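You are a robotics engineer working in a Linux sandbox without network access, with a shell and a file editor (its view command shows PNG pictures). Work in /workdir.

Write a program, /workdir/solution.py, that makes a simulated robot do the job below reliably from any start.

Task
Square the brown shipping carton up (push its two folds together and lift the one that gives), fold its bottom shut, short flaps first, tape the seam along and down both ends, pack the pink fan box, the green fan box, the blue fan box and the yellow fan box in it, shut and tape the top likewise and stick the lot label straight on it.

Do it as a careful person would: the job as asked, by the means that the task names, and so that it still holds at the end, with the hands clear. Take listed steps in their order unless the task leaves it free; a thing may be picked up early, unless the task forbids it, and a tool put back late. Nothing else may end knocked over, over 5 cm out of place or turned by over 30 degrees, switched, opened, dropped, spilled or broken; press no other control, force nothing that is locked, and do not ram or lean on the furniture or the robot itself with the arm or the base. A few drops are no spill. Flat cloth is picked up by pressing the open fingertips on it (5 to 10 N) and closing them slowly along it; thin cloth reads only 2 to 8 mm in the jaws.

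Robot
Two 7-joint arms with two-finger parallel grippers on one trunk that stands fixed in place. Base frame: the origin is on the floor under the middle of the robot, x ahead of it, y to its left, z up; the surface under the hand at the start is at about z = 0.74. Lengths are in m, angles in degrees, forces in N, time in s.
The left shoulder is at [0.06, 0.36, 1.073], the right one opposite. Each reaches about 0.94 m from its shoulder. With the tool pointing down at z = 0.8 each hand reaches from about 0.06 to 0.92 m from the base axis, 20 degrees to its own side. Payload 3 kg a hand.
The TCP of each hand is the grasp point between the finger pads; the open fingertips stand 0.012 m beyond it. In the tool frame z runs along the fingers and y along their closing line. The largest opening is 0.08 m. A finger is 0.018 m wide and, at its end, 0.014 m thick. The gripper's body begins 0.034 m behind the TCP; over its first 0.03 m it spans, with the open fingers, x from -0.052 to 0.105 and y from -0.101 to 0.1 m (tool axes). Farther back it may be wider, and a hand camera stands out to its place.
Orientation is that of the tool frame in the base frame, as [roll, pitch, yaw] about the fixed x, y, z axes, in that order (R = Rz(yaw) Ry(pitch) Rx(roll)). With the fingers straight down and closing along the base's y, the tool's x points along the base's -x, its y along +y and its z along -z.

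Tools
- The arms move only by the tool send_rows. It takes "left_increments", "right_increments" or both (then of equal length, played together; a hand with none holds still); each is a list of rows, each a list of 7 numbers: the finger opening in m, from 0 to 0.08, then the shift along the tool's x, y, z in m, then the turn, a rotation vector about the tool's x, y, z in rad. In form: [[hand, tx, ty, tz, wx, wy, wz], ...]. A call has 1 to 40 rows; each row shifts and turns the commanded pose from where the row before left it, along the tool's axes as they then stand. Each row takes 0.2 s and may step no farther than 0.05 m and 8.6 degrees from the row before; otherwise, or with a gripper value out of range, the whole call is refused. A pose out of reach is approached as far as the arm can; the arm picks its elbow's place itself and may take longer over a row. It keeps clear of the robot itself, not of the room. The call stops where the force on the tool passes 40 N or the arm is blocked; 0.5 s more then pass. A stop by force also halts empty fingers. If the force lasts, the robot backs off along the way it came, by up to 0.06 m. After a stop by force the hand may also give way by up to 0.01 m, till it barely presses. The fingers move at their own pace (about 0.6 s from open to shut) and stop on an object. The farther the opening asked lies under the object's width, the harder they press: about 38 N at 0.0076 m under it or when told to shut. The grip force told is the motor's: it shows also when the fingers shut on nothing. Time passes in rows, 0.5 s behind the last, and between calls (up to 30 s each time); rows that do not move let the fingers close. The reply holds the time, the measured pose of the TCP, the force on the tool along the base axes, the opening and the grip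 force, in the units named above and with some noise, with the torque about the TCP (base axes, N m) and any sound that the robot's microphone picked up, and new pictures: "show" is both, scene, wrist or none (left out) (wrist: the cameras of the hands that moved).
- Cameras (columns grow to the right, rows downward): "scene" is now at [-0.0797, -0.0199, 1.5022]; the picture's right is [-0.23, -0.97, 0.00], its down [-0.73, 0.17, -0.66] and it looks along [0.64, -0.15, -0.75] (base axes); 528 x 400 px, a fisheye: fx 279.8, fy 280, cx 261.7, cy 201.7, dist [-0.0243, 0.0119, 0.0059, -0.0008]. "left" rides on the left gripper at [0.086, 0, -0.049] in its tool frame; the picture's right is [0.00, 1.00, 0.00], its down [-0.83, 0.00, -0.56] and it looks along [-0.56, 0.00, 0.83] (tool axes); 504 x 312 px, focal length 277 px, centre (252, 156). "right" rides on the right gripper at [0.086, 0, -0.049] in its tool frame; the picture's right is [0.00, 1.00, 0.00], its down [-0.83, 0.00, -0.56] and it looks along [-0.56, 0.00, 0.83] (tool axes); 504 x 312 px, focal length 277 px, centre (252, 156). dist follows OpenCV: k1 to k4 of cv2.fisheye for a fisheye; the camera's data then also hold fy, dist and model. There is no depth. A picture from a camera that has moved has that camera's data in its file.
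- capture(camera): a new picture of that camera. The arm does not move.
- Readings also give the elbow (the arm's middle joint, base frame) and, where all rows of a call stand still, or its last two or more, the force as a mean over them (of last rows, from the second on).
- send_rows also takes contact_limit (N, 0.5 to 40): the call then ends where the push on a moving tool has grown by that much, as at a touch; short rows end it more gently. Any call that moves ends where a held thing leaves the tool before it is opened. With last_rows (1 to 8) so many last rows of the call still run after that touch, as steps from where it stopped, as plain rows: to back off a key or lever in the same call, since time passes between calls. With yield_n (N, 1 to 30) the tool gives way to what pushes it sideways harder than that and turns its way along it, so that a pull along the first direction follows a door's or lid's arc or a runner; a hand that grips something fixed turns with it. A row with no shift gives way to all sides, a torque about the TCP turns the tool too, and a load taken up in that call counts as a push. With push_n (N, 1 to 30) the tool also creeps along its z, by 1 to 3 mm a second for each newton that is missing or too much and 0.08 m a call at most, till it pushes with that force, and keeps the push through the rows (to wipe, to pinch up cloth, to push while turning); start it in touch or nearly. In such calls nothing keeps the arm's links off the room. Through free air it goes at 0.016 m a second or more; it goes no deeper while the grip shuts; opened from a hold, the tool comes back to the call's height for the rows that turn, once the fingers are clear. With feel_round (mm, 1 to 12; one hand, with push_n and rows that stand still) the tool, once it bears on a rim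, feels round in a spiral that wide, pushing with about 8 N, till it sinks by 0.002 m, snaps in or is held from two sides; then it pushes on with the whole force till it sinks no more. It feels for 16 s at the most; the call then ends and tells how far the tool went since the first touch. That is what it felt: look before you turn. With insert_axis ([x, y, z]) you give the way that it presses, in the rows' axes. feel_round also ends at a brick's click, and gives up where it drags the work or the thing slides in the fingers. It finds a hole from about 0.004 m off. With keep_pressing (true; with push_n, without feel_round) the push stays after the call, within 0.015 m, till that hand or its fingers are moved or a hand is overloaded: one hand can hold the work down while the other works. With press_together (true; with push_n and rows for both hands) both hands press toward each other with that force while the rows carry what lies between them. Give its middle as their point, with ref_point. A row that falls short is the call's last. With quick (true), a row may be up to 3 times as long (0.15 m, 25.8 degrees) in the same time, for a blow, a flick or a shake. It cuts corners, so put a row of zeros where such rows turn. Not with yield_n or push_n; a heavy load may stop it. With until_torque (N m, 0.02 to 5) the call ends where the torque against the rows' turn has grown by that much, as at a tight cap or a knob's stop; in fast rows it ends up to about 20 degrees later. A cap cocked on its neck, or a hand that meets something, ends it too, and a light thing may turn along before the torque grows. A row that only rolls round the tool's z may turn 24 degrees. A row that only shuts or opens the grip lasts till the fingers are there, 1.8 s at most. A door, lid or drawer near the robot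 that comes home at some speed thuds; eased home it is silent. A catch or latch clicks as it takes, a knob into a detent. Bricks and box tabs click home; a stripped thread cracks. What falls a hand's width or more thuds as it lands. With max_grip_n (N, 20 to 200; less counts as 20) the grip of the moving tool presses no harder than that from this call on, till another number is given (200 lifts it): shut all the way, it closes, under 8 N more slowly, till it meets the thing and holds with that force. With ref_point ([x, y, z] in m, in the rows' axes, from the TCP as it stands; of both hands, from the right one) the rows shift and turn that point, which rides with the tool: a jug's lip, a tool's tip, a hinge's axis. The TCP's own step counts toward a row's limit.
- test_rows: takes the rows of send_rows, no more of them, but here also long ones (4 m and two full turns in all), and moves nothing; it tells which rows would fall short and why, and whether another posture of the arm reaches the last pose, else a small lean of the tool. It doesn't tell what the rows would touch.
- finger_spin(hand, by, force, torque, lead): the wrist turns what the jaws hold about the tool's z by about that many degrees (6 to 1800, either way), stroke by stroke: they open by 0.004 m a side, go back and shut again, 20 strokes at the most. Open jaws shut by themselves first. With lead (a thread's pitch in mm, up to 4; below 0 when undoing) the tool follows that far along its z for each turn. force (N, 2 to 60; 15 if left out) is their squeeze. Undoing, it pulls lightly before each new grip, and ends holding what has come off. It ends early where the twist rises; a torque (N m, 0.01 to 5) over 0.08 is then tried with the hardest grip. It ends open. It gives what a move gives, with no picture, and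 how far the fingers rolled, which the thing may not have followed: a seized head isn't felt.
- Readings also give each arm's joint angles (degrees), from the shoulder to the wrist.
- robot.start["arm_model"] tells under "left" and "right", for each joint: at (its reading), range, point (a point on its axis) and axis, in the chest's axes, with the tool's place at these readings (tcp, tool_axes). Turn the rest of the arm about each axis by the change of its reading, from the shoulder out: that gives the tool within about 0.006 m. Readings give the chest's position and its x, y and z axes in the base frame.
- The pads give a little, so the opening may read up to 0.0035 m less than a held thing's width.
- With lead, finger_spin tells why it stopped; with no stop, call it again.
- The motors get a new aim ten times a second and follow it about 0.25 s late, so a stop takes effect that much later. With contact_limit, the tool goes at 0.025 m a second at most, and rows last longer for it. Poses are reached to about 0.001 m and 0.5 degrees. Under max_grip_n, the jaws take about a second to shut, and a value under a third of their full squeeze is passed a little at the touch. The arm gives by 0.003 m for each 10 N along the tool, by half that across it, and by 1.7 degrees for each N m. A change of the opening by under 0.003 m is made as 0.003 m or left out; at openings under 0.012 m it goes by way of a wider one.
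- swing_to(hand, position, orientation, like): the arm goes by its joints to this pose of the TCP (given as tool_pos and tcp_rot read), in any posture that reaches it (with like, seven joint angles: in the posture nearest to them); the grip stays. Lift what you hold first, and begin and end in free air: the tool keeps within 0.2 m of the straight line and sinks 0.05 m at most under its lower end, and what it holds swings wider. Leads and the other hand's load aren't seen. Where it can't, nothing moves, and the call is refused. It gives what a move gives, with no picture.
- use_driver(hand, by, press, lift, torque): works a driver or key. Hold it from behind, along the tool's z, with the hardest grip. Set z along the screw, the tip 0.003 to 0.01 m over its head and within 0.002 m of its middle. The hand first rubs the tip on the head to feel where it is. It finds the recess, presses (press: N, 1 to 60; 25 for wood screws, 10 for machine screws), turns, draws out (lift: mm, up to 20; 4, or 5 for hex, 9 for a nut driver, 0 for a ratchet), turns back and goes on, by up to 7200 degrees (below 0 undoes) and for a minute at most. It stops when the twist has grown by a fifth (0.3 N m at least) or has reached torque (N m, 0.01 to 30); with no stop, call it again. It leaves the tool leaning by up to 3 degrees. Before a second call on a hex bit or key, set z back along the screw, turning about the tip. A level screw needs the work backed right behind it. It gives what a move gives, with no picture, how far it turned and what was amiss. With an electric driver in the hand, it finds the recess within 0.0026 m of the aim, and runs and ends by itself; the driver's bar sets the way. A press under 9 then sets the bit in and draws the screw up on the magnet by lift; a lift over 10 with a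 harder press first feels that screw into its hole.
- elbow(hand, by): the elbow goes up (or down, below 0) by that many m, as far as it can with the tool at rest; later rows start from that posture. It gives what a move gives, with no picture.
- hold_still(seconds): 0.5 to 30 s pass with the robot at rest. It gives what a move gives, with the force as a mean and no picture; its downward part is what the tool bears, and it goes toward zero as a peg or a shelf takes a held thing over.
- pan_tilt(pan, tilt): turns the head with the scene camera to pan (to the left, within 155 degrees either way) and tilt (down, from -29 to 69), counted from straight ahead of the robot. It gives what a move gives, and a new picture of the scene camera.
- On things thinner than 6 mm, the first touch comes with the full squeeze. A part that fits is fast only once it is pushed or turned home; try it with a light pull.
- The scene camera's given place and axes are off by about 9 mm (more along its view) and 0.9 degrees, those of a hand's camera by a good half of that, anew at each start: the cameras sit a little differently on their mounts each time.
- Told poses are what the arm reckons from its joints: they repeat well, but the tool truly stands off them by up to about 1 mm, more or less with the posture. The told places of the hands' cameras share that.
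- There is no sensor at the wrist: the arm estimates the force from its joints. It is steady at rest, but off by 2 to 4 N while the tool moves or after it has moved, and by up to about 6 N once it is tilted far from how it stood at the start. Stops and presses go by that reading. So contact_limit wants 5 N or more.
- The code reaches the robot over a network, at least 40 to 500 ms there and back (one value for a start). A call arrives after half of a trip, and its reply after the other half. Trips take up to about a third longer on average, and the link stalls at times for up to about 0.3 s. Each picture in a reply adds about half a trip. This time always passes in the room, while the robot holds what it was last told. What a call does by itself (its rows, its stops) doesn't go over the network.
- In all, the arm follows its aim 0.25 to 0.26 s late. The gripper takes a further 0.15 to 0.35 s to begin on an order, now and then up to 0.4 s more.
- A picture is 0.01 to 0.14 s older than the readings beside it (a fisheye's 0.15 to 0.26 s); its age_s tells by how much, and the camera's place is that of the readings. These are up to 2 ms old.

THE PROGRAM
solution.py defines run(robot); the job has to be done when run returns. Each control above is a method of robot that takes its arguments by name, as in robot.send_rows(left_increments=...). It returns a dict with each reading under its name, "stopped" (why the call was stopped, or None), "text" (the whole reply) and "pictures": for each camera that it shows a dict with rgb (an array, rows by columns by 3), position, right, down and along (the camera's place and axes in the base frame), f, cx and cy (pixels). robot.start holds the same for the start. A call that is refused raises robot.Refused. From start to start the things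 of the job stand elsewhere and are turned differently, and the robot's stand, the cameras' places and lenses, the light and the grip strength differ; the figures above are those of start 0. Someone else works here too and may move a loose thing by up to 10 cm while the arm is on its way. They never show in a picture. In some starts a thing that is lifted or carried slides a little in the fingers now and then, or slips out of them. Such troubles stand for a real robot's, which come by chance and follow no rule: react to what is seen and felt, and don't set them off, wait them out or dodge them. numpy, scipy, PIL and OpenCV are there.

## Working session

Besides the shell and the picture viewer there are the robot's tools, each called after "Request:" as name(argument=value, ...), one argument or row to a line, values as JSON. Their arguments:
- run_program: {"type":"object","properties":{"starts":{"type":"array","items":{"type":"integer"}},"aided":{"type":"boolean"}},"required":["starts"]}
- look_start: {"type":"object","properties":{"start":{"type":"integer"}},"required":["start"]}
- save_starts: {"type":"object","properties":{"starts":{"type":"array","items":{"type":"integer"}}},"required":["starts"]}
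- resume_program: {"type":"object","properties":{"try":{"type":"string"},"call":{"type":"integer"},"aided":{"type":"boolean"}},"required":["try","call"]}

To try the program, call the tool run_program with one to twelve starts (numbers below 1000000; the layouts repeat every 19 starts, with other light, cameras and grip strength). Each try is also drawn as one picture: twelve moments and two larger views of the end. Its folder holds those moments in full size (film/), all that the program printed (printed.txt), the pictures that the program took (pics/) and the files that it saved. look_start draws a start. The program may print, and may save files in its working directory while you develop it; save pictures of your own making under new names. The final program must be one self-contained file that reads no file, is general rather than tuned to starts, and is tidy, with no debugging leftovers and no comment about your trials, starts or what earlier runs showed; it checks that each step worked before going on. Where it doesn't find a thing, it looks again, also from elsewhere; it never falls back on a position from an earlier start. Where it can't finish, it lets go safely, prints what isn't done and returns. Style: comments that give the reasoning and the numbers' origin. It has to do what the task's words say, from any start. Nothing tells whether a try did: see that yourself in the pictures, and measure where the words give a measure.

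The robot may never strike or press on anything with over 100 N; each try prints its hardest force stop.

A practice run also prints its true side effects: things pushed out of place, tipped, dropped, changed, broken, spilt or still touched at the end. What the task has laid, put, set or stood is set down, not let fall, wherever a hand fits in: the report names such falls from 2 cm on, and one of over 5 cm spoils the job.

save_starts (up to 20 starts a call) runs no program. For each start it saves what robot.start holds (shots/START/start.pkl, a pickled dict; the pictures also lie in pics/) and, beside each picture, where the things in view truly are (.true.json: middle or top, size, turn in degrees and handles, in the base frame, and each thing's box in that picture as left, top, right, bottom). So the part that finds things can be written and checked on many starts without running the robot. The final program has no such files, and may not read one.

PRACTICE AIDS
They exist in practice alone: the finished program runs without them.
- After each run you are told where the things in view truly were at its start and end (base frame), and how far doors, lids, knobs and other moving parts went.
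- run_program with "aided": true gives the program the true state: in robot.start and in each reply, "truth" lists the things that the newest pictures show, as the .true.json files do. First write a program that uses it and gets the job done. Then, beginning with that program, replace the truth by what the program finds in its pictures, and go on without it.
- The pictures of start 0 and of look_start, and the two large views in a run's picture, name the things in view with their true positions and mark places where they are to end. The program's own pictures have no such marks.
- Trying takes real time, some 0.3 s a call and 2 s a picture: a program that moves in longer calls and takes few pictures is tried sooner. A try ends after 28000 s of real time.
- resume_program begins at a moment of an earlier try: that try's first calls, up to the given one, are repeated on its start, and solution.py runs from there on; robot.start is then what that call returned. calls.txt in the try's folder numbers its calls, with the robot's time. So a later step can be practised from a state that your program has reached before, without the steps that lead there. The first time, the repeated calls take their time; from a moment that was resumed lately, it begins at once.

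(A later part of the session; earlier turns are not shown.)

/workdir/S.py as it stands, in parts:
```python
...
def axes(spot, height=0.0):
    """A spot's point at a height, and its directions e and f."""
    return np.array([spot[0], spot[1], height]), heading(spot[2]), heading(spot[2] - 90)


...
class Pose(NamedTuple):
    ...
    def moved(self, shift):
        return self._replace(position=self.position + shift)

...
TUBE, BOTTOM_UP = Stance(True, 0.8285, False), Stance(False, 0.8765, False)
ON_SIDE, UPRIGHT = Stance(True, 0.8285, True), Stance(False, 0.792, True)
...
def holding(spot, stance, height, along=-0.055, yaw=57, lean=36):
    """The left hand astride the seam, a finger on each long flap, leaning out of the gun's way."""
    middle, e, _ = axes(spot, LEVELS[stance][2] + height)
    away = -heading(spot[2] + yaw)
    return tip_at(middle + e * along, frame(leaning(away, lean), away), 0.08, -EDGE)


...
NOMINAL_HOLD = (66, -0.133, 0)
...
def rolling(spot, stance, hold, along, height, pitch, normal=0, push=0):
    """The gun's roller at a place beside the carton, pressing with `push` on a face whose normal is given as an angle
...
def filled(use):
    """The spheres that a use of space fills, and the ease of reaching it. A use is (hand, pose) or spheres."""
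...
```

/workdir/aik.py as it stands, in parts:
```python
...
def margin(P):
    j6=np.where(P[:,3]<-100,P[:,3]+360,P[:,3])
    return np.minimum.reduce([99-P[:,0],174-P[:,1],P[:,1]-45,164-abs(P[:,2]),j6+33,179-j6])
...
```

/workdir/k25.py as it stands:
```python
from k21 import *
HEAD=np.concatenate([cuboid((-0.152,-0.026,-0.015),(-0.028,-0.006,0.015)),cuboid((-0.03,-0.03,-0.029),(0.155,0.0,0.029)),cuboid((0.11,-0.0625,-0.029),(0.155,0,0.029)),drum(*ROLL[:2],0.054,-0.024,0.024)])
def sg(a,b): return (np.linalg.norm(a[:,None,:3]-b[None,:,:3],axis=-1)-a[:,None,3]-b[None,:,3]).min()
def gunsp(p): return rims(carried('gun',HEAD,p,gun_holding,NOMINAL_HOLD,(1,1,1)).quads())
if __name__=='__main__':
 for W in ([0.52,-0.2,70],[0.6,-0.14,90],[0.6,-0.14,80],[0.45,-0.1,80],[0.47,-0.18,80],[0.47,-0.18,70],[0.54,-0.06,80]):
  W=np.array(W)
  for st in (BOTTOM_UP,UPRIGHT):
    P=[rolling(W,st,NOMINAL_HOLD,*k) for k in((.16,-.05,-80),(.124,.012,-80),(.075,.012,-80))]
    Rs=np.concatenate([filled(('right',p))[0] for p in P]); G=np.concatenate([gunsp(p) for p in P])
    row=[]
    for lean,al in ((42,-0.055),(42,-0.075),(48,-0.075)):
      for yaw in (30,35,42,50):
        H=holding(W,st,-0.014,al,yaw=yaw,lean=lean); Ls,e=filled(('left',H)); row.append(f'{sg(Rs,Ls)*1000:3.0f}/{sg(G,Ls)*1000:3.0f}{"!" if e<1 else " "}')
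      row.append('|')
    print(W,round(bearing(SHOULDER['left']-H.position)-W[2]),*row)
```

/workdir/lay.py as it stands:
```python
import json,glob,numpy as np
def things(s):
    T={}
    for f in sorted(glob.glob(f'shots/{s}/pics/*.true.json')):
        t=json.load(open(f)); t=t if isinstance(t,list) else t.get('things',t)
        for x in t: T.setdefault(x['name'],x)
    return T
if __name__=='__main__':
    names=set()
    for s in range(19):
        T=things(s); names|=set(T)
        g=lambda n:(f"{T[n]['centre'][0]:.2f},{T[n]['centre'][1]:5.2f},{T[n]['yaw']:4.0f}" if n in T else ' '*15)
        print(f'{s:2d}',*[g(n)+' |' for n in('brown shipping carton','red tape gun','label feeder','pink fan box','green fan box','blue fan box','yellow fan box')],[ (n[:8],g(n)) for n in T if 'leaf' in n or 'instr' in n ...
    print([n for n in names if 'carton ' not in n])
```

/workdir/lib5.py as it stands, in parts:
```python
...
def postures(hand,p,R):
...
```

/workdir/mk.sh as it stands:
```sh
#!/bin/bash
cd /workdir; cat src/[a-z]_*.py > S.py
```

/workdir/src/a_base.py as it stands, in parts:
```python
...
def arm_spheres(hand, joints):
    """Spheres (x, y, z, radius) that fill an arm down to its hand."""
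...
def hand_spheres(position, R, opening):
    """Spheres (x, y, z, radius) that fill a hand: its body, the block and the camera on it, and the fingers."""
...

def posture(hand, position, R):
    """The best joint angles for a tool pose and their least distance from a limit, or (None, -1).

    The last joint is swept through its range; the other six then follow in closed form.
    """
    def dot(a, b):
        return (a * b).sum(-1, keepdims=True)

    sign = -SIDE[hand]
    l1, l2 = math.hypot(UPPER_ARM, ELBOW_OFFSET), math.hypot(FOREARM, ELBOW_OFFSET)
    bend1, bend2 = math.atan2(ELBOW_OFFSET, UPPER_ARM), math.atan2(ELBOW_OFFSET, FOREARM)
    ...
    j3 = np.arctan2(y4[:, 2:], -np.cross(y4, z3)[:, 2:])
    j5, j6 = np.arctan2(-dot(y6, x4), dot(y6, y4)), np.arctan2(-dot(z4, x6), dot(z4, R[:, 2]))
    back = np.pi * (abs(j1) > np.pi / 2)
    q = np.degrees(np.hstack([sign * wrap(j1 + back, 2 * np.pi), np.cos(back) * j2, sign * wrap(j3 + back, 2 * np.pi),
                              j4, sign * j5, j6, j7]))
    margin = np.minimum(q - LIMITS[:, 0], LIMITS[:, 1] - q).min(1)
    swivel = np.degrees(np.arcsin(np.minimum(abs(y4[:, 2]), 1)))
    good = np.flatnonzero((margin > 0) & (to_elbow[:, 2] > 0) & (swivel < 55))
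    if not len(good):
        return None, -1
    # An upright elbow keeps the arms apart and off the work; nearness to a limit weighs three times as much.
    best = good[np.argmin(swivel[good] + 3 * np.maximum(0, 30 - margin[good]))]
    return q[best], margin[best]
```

```bash
cd /workdir && python - <<'EOF'
import re
s=open('src/a_base.py').read()
s=s.replace('''def posture(hand, position, R):
    """The best joint angles for a tool pose and their least distance from a limit, or (None, -1).
''','''def postures(hand, position, R):
    """All joint angles that give a tool pose, the best first, each with its least distance from a limit.
''')
s=s.replace('''    if not len(good):
        return None, -1
    # An upright elbow keeps the arms apart and off the work; nearness to a limit weighs three times as much.
    best = good[np.argmin(swivel[good] + 3 * np.maximum(0, 30 - margin[good]))]
    return q[best], margin[best]
''','''    # An upright elbow keeps the arms apart and off the work; nearness to a limit weighs three times as much.
    order = good[np.argsort(swivel[good] + 3 * np.maximum(0, 30 - margin[good]))]
    return list(zip(q[order], margin[order]))


def posture(hand, position, R):
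    return next(iter(postures(hand, position, R)), (None, -1))
''')
open('src/a_base.py','w').write(s)
EOF
./mk.sh; cat > k27.py <<'EOF'
from k25 import *
Ws=[[0.52,-0.2,70],[0.6,-0.16,90],[0.47,-0.18,80],[0.43,-0.2,90]]
for W in Ws:
  W=np.array(W)
  for st in (BOTTOM_UP,UPRIGHT):
   P=[rolling(W,st,NOMINAL_HOLD,*k) for k in((.16,-.05,-80),(.124,.012,-80),(.09,.012,-80))]
   Rs=np.concatenate([filled(('right',p))[0] for p in P]); G=np.concatenate([gunsp(p) for p in P])
   print(W,st.height)
   for al,yaw,lean in ((-0.055,57,36),(-0.075,57,36),(-0.075,45,36),(-0.075,45,42),(-0.075,65,30)):
    H=holding(W,st,-0.014,al,yaw=yaw,lean=lean); hs=hand_spheres(*H)
    r=[(min(sg(Rs,np.concatenate([hs,arm_spheres('left',q)])),sg(G,np.concatenate([hs,arm_spheres('left',q)]))),i,q,m) for i,(q,m) in enumerate(postures('left',H.position,H.R)) if m>5]
    if not r: print('none'); continue
    b=max(r,key=lambda k:k[0]); print('  ',al,yaw,lean,f'first {r[0][0]*1000:4.0f}',r[0][2].round().astype(int),f'best {b[0]*1000:4.0f}',b[2].round().astype(int),'n>10mm',sum(k[0]>0.01 for k in r),len(r),'hand',round(sg(G,hs)*1000))
EOF
python k27.py
```

```text
[ 0.52 -0.2  70.  ] 0.8765
   -0.055 57 36 first   13 [  54   35    0  104   -6    5 -174] best   13 [  54   35    0  104   -6    5 -174] n>10mm 15 25 hand 13
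   -0.075 57 36 first   31 [  55   37   -1  101   -7    6 -171] best   31 [  55   37   -1  101   -7    6 -171] n>10mm 15 25 hand 31
   -0.075 45 36 first    5 [  34   40   22  100  -22    8 -177] best   32 [  43   38   14  101   -2    7 -192] n>10mm 8 19 hand 32
   -0.075 45 42 first   14 [  36   40   19  103  -22   -2 -177] best   25 [  38   39   18  104  -11   -2 -186] n>10mm 12 24 hand 25
   -0.075 65 30 first   15 [  56   37   -1   97  -16   17 -156] best   37 [  69   38  -15   97    6   17 -171] n>10mm 16 26 hand 37
[ 0.52 -0.2  70.  ] 0.792
   -0.055 57 36 first   13 [  52   45    0  101  -19   -2 -162] best   13 [  52   45    0  101  -19   -2 -162] n>10mm 15 27 hand 13
   -0.075 57 36 first    7 [  52   47    0   97  -24    0 -156] best   31 [  57   47   -2   99   -6   -1 -171] n>10mm 15 27 hand 31
   -0.075 45 36 first    5 [  39   48   15   97  -22    1 -177] best   32 [  44   47   12   98   -4    0 -192] n>10mm 8 20 hand 32
   -0.075 45 42 first  -42 [  33   52   17   92  -66   -4 -138] best   25 [60 48  1 90 81  2 96] n>10mm 30 60 hand 25
   -0.075 65 30 first   -1 [  53   46    1   94  -26   11 -147] best   37 [  67   47  -13   95    7    9 -171] n>10mm 16 27 hand 37
[ 0.6  -0.16 90.  ] 0.8765
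   -0.055 57 36 first  -22 [  45   41    1   92  -33   14 -138] best   13 [  63   42  -18   94    2   11 -162] n>10mm 15 29 hand 13
   -0.075 57 36 first  -21 [  46   43    1   88  -32   16 -138] best   31 [  70   46  -25   89   17   14 -171] n>10mm 14 27 hand 31
   -0.075 45 36 first   -5 [  47   43    0   90   -7   11 -171] best   32 [  61   44  -14   90   23   12 -192] n>10mm 8 23 hand 32
   -0.075 45 42 first  -12 [  46   43    0   93  -17    2 -162] best   25 [  55   43   -7   94   13    2 -186] n>10mm 9 26 hand 25
   -0.075 65 30 first  -15 [  50   44   -2   83  -23   27 -138] best   37 [  81   54  -43   82   35   29 -171] n>10mm 9 22 hand 37
[ 0.6  -0.16 90.  ] 0.792
   -0.055 57 36 first  -35 [  44   50    1   88  -46    9 -126] best   13 [  62   51  -17   91    4    4 -162] n>10mm 15 32 hand 13
   -0.075 57 36 first  -34 [  46   52    0   84  -41   11 -129] best   31 [  67   55  -22   86   19    8 -171] n>10mm 15 30 hand 31
   -0.075 45 36 first  -15 [  46   52    0   87  -14    5 -165] best   32 [  57   53   -9   87   22    5 -192] n>10mm 8 25 hand 32
   -0.075 45 42 first  -42 [  44   53   -1   86  -43   -2 -138] best   25 [  53   53   -4   90   12   -5 -186] n>10mm 9 31 hand 25
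   -0.075 65 30 first  -24 [  49   53   -1   81  -29   21 -132] best   37 [  78   62  -37   80   36   23 -171] n>10mm 10 24 hand 37
[ 0.47 -0.18 80.  ] 0.8765
   -0.055 57 36 first  -35 [  54   30   -1  109  -46    7 -126] best   13 [  76   32  -21  113    1    2 -162] n>10mm 15 33 hand 13
   -0.075 57 36 first  -35 [  54   32    0  106  -45    9 -126] best   31 [  82   35  -25  109   14    5 -171] n>10mm 15 31 hand 31
   -0.075 45 36 first  -10 [  56   32    0  110  -11    2 -168] best   32 [  67   32   -9  109   19    3 -192] n>10mm 8 26 hand 32
   -0.075 45 42 first  -42 [  48   34    2  106  -62   -3 -123] best   25 [  62   33   -4  113   10   -7 -186] n>10mm 22 59 hand 25
   -0.075 65 30 first  -28 [  56   32    0  103  -34   20 -129] best   37 [ -80  -44  135  103   37   20 -177] n>10mm 13 29 hand 37
[ 0.47 -0.18 80.  ] 0.792
   -0.055 57 36 first  -52 [  51   41    0  102  -72    5 -102] best   13 [  76   43  -18  109   23   -5 -180] n>10mm 28 55 hand 13
   -0.075 57 36 first  -48 [  51   42    2   99  -68    7 -105] best   31 [  77   45  -19  106   15   -3 -171] n>10mm 17 37 hand 31
   -0.075 45 36 first  -41 [  51   43    0  103  -48   -3 -135] best   32 [  62   42   -3  107   17   -5 -192] n>10mm 16 47 hand 32
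   -0.075 45 42 first  -61 [  48   45    1   92 -104   -3  -81] best   25 [ 70  47  -6  91 104  -5  87] n>10mm 47 110 hand 25
   -0.075 65 30 first  -39 [  54   42    1  100  -47   14 -117] best   37 [  88   48  -31  102   29   10 -171] n>10mm 14 31 hand 37
[ 0.43 -0.2  90.  ] 0.8765
   -0.055 57 36 first  -42 [  56   30    2  106  -57   18 -105] best   13 [ -75  -42  134  109   32   11 -168] n>10mm 11 33 hand 13
   -0.075 57 36 first  -48 [  59   33    0  102  -52   19 -108] best   31 [ -73  -47  131  104   39   15 -171] n>10mm 10 30 hand 31
   -0.075 45 36 first  -38 [  57   33    0  105  -45   10 -126] best   32 [ -82  -41  142  105   44   10 -192] n>10mm 8 31 hand 32
   -0.075 45 42 first  -51 [  57   33   -3  103  -69    6 -102] best   25 [ -87  -40  150  108   42   -1 -192] n>10mm 22 49 hand 25
   -0.075 65 30 first  -44 [  63   33   -3  100  -37   27 -114] best   37 [ -64  -62  114   97   58   36 -171] n>10mm 6 25 hand 37
[ 0.43 -0.2  90.  ] 0.792
   -0.055 57 36 first  -61 [ 55  40   2 101 -72  15 -90] best   13 [ -77  -55  138  104   55    7 -183] n>10mm 13 39 hand 13
   -0.075 57 36 first  -58 [ 55  42   3  98 -69  17 -93] best   31 [ -76  -58  136  100   54   11 -180] n>10mm 11 35 hand 31
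   -0.075 45 36 first  -58 [  57   43   -2   99  -63    6 -108] best   32 [  87   48  -24  102   42    0 -192] n>10mm 8 35 hand 32
   -0.075 45 42 first  -61 [ 43  44  15  96 -99  14 -81] best   25 [  82   47  -18  105   33  -11 -186] n>10mm 31 79 hand 25
   -0.075 65 30 first  -63 [  62   42   -2   97  -45   22 -105] best   37 [ -69  -66  123   95   60   28 -171] n>10mm 6 27 hand 37
```

```bash
cd /workdir && cat > k28.py <<'EOF'
from k25 import *
Ws=[[0.52,-0.2,70],[0.6,-0.16,90],[0.59,-0.16,80],[0.47,-0.18,80],[0.43,-0.2,90],[0.54,-0.2,85]]
def left(H,j7):
    r=[(q,m) for q,m in postures('left',H.position,H.R) if m>5]
    if not r: return None,None
    q=min(r,key=lambda k:abs(k[0][6]-j7))[0]
    return np.concatenate([hand_spheres(*H),arm_spheres('left',q)]),q
for W in Ws:
  W=np.array(W); _,e,f=axes(W)
  for st in (BOTTOM_UP,UPRIGHT):
   def sw(ks):
     P=[rolling(W,st,NOMINAL_HOLD,*k) for k in ks]; F=[filled(('right',p)) for p in P]
     return np.concatenate([k[0] for k in F]),np.concatenate([gunsp(p) for p in P]),min(k[1] for k in F)
   wait=sw([(.17,-.05,-80)]); pas=sw([(-.24,.1,-60),(-.1,.08,-60),(0,.08,-60),(.1,.08,-60),(.19,.06,-60),(.19,0,-70)]); roll=sw([(.09,.012,-80),(0.03,.012,-70),(-0.03,.012,-57),(-.112,.012,-38)])
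   row=[f'reach {wait[2]:.1f} {pas[2]:.1f} {roll[2]:.1f}']
   def c(H,j7,*ss):
     L,q=left(H,j7)
     return '   none' if L is None else ' '.join(f'{sg(s[0],L)*1000:3.0f}/{sg(s[1],L)*1000:3.0f}' for s in ss)+f'({q[2]:.0f},{q[6]:.0f})'
   row+=['land',c(holding(W,st,0.07,-0.07,35,20),-190,wait),c(holding(W,st,0.07,-0.07,45,30),-180,wait)]
   row+=['stage',c(holding(W,st,0.07,-0.07,45,30).moved(-f*0.14),-180,wait,pas,roll),'|',c(holding(W,st,0.07,0.05,45,30).moved(-f*0.16),-180,wait,pas,roll)]
   print(W,*row)
EOF
python k28.py
```

```text
[ 0.52 -0.2  70.  ] reach 6.2 6.9 6.3 land -29/ 12(39,-189)   4/ 26(29,-180) stage 102/145 116/ 43 108/ 43(15,-180) | 107/ 74 120/ 63 136/ 62(94,-180)
[ 0.52 -0.2  70.  ] reach 7.3 6.6 5.4 land -38/ 12(33,-189)  -5/ 26(22,-180) stage 112/145 116/ 43 108/ 43(7,-180) | 107/ 74 120/ 63 136/ 62(38,-180)
[ 0.6  -0.16 90.  ] reach 2.9 -0.1 2.7 land -28/ 12(2,-189)   6/ 26(-8,-180) stage  32/145  69/ 43  72/ 43(144,-180) | 106/ 74 120/ 63 136/ 62(127,-180)
[ 0.6  -0.16 90.  ] reach 4.6 2.8 4.8 land -37/ 12(3,-189)  -2/ 26(-6,-180) stage  82/145 110/ 43 108/ 43(-24,-180) | 107/ 74 120/ 63 136/ 62(-18,-180)
[ 0.59 -0.16 80.  ] reach 3.0 3.9 3.4 land -28/ 12(29,-189)   5/ 26(19,-180) stage  60/145  92/ 43 108/ 43(-5,-180) | 107/ 74 120/ 63 136/ 62(71,-180)
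[ 0.59 -0.16 80.  ] reach 4.6 5.5 5.3 land -37/ 12(25,-189)  -4/ 26(14,-180) stage  94/145 116/ 43 108/ 43(-3,-180) | 107/ 74 120/ 63 136/ 62(20,-180)
[ 0.47 -0.18 80.  ] reach 7.4 6.6 6.6 land -37/ 12(7,-189)  -2/ 26(-6,-180) stage  95/145 106/ 43 106/ 43(128,-180) | 107/ 74 120/ 63 136/ 62(44,-180)
[ 0.47 -0.18 80.  ] reach 8.2 6.4 5.4 land -45/ 12(6,-189) -11/ 26(-4,-180) stage 106/145 106/ 43 106/ 43(152,-180) | 107/ 74 120/ 63 136/ 62(148,-180)
[ 0.43 -0.2  90.  ] reach 7.9 5.6 6.9 land -35/ 12(-35,-189)   3/ 26(136,-180) stage  49/145  49/ 43  49/ 43(110,-180) | 107/ 74 112/ 63 112/ 62(87,-180)
[ 0.43 -0.2  90.  ] reach 6.8 6.3 5.7 land -43/ 12(-24,-189)  -7/ 26(148,-180) stage  49/145  49/ 43  49/ 43(127,-180) | 107/ 74 113/ 63 113/ 62(118,-180)
[ 0.54 -0.2  85.  ] reach 5.8 3.5 5.7 land -30/ 12(1,-189)   5/ 26(-9,-180) stage  67/145  99/ 43 108/ 43(141,-180) | 107/ 74 120/ 63 136/ 62(115,-180)
[ 0.54 -0.2  85.  ] reach 7.1 5.8 7.3 land -38/ 12(2,-189)  -4/ 26(-7,-180) stage 105/145 116/ 43 108/ 43(-26,-180) | 107/ 74 120/ 63 136/ 62(-22,-180)
```

```bash
cd /workdir && cat > k29.py <<'EOF'
from k25 import *
from k28 import left
EOF
sed -i 's/^for W in Ws:/for W in (Ws if __name__=="__main__" else []):/' k28.py; cat >> k29.py <<'EOF'
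W=np.array([0.6,-0.16,90]); st=BOTTOM_UP
for al,h in ((-0.2,0.1),(0,0.08),(0.1,0.08),(0.15,0.08),(0.18,0.05),(0.19,0),(0.19,-0.05),(0.21,-0.05)):
    print(al,h,*[f'{p}:{filled(("right",rolling(W,st,NOMINAL_HOLD,al,h,p)))[1]:.1f}' for p in (-30,-40,-50,-60,-70,-80,-90,-100)])
for W in ([0.6,-0.16,90],[0.47,-0.18,80]):
 W=np.array(W)
 for st in (BOTTOM_UP,UPRIGHT):
  for k in ((.17,-.05,-80),(.19,-.05,-80),(.18,-.05,-90),(.2,-.05,-90)):
    p=rolling(W,st,NOMINAL_HOLD,*k); Rs,er=filled(('right',p)); G=gunsp(p); row=[]
    for yaw,lean,j7 in ((35,20,-190),(45,30,-180),(48,36,-180),(57,36,-170)):
        L,q=left(holding(W,st,0.06,-0.07,yaw,lean),j7); row.append(f'{sg(Rs,L)*1000:3.0f}/{sg(G,L)*1000:3.0f}')
    print(W,k,round(er,1),*row)
EOF
python k29.py
```

```text
-0.2 0.1 -30:-0.1 -40:-0.1 -50:-0.1 -60:0.0 -70:0.4 -80:0.6 -90:0.7 -100:0.6
0 0.08 -30:5.4 -40:5.1 -50:4.6 -60:3.9 -70:2.8 -80:1.2 -90:-0.1 -100:-0.1
0.1 0.08 -30:6.5 -40:5.9 -50:5.0 -60:3.9 -70:2.1 -80:-0.1 -90:-0.1 -100:-0.1
0.15 0.08 -30:6.7 -40:6.1 -50:5.0 -60:3.6 -70:1.3 -80:-0.1 -90:-0.1 -100:-0.1
0.18 0.05 -30:7.2 -40:6.6 -50:5.5 -60:4.2 -70:2.0 -80:-0.1 -90:-0.1 -100:-0.1
0.19 0 -30:7.6 -40:7.1 -50:6.3 -60:5.1 -70:3.4 -80:0.1 -90:-0.1 -100:-0.1
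0.19 -0.05 -30:7.9 -40:7.6 -50:7.0 -60:6.0 -70:4.6 -80:2.3 -90:-0.1 -100:-0.1
0.21 -0.05 -30:7.9 -40:7.5 -50:6.8 -60:5.8 -70:4.2 -80:1.6 -90:-0.1 -100:-0.1
[ 0.6  -0.16 90.  ] (0.17, -0.05, -80) 2.9 -22/ 12  12/ 27  38/ 43  42/ 59
[ 0.6  -0.16 90.  ] (0.19, -0.05, -80) 2.3 -17/ 30  13/ 40  37/ 53  37/ 69
[ 0.6  -0.16 90.  ] (0.18, -0.05, -90) -0.1   6/ 53  34/ 69  55/ 76  71/ 93
[ 0.6  -0.16 90.  ] (0.2, -0.05, -90) -0.1  15/ 67  41/ 81  63/ 92  83/108
[ 0.6  -0.16 90.  ] (0.17, -0.05, -80) 4.6 -31/ 12   3/ 27  29/ 43  40/ 59
[ 0.6  -0.16 90.  ] (0.19, -0.05, -80) 4.1 -24/ 30   5/ 40  30/ 53  44/ 69
[ 0.6  -0.16 90.  ] (0.18, -0.05, -90) 1.7   2/ 55  27/ 69  48/ 76  44/ 93
[ 0.6  -0.16 90.  ] (0.2, -0.05, -90) 0.6  13/ 69  35/ 81  46/ 92  25/108
[ 0.47 -0.18 80.  ] (0.17, -0.05, -80) 7.4 -31/ 12   3/ 27  29/ 43  40/ 59
[ 0.47 -0.18 80.  ] (0.19, -0.05, -80) 7.1 -24/ 30   5/ 40  30/ 53  44/ 69
[ 0.47 -0.18 80.  ] (0.18, -0.05, -90) 5.3   1/ 55  27/ 69  48/ 76  67/ 93
[ 0.47 -0.18 80.  ] (0.2, -0.05, -90) 4.7  13/ 69  36/ 81  55/ 92  66/108
[ 0.47 -0.18 80.  ] (0.17, -0.05, -80) 8.2 -40/ 12  -6/ 27  20/ 43  32/ 59
[ 0.47 -0.18 80.  ] (0.19, -0.05, -80) 8.2 -29/ 30  -2/ 40  22/ 53  37/ 69
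[ 0.47 -0.18 80.  ] (0.18, -0.05, -90) 6.6   2/ 58  22/ 69  39/ 76  64/ 93
[ 0.47 -0.18 80.  ] (0.2, -0.05, -90) 6.1  15/ 73  33/ 81  49/ 92  78/108
```

```bash
cd /workdir && grep -l "cameras" k1[0-9].py; cat k17.py k18.py | head -70; sed -n 1,30p k19.py
```

```text
from off import *
from lay import things
for s in range(19):
    p=start_pics(s)['scene']; T=things(s)
    g=grid((0,0,0),np.arange(0.5,0.75,0.01),np.arange(-0.6,0.25,0.01),TABLE); B=p.sample(p.bright,g); ok=(p.sample(abs(p.chroma),g)<0.15*B)&(p.sample(p.clear,g)>0.99)
    lv=np.median(B[ok]); out=[s,round(p.grey_level),round(lv),(np.percentile(B[ok],[15,85])/lv).round(2)]
    if 'lot label' in T:
        t=T['lot label']; q=grid((*t['centre'][:2],t['yaw']+90),np.linspace(-.04,.04,9),np.linspace(-.025,.025,7),.815); out+=['label',(np.percentile(p.sample(p.bright,q),[20,50,90])/lv).round(2)]
    if 'leaflet' in T:
        t=T['leaflet']; q=grid((*t['centre'][:2],t['yaw']+90),[-0.07],np.linspace(-.19,.19,27),.78); out+=['leaf',(np.percentile(p.sample(p.bright,q),[50,90])/lv).round(2)]
    if 'red tape gun' in T:
        t=T['red tape gun']; q=grid((*t['centre'][:2],t['yaw']),np.linspace(-.14,-.05,5),np.linspace(-.04,.0,9),.775); c=p.sample(p.chroma.real,q)+1j*p.sample(p.chroma.imag,q); out+=['gun',(abs(c)/p.sample(p.bright,q)).max(1).round(2),np.angle(c.sum(),deg=True).round()]
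    print(*out)
P,c=run_pics('runs/061_start6'); mont([draw(p,[],1.2) for p in P],3)
from off import *
import S,time
def flat(d):
    w,fl,lo,sh,zt=d
    q=[cuboid((-w,-HALF_WALL,TABLE),(w,HALF_WALL,TABLE+0.009)),
       cuboid((-CREASE,-lo,TABLE),(fl,lo,TABLE+BOARD)),cuboid((-fl,-sh,TABLE+0.004),(fl,sh,TABLE+0.009)),cuboid((-fl,-lo,zt-0.0035),(CREASE,lo,zt))]
    return np.concatenate(q)
def gun(d):
    x0,x1,y0,y1,h,rx,ry,r,rh=d
    return np.concatenate([cuboid((x0,y0,-h),(x1,y1,h)),drum(rx,ry,r,-rh,rh)])+Z*GUN_Z
for s in (0,2,6,16):
    P,cams=run_pics(f'runs/061_start{s}'); p=P[0]; tb=find_table(p); T={}
    for q in P: T.update(q.truth)
    t0=time.time()
    th=[find_flat_carton(p,tb),find_gun(p,tb),find_label(p,tb)]+[find_box(c,p,tb) for c in BOX_COLOURS]; lf=find_leaflet(p,tb)
    fit(th+[lf],[p])
    if crease_side(th[0].spot,P[:1])<0: th[0].values[2]+=180
    fit(th,P,(0.03,0.02,0.008,0.004),list(cams.values()))
    print(s,tb.round(3),round(time.time()-t0,1),[round(t.match,2) for t in th],'leaf',lf.spot.round(3),T.get('leaflet',{}).get('centre'))
    for n,c in cams.items(): print('  ',n,(c.error[:3]*1000).round(1),np.degrees(c.error[3:]).round(2))
    names=['brown shipping carton left wall','red tape gun','lot label']+[c+' fan box' for c in BOX_COLOURS]
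    def errs():
      out=[]
      for t,n in zip(th,names):
        if n in T:
            c=place([0.12 if 'wall' in n else 0,0,0],t.spot); out.append(((c[:2]-T[n]['centre'][:2])*1000).round(1).tolist()+([float(round(wrap(t.spot[2]-T[n]['yaw'],90),1))] if 'yaw' in T[n] else []))
      print('  ',out)
    errs()
from off import *
import lay
L=pickle.load(open('lay0.pkl','rb'))
def plan_img(polys,tag,sc=330):
    im=np.full((int(0.8*sc),int(1.4*sc),3),255,np.uint8)
    T=lambda P:np.int32(np.stack([(0.55-P[...,1])*sc,(1.05-P[...,0])*sc],-1)*8)
    for P,c in polys: cv2.polylines(im,[T(np.asarray(P))],True,c,1,cv2.LINE_AA,3)
    for h in HANDS: cv2.circle(im,tuple(int(v) for v in T(SHOULDER[h])),int(0.75*sc*8),(200,200,200),1,cv2.LINE_AA,3)
    cv2.putText(im,tag,(3,14),0,0.5,(0,0,0),1); cv2.rectangle(im,(0,0),(im.shape[1]-1,im.shape[0]-1),(0,0,0)); return im
def rect(spot,a0,a1,b0,b1): return place([(a0,b0,0),(a1,b0,0),(a1,b1,0),(a0,b1,0)],spot)
def layout_polys(table,th):
    c,g,l,lf,*B=th
    P=[(rect(table,0,0.7,-1.28,0),(0,0,0)),(rect(c,-.206,.206,-.1365,.1365),(20,90,150)),(rect(c,.035,.035,-.1365,.1365),(20,90,150)),(rect(g,-.152,.155,-.06,.065),(0,0,255)),(rect(g,-.152,-0.03,-.026,-.006),(0,0,255)),(rect(l,-.057,.057,-.038,.038),(100,100,100)),(rect(l,-.028,.085,-.06,.06),(0,0,0)),(rect(lf,0,.13,-.21,.21),(100,100,100))]
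    return P+[(rect(b,-.065,.065,-.0225,.0225),k) for b,k in zip(B,[(200,100,255),(0,180,0),(255,100,0),(0,200,220)]) if b is not None]
if __name__=='__main__':
    print(L[0])
    mont([plan_img(layout_polys(*L[s]),str(s)) for s in range(19)],4)
```

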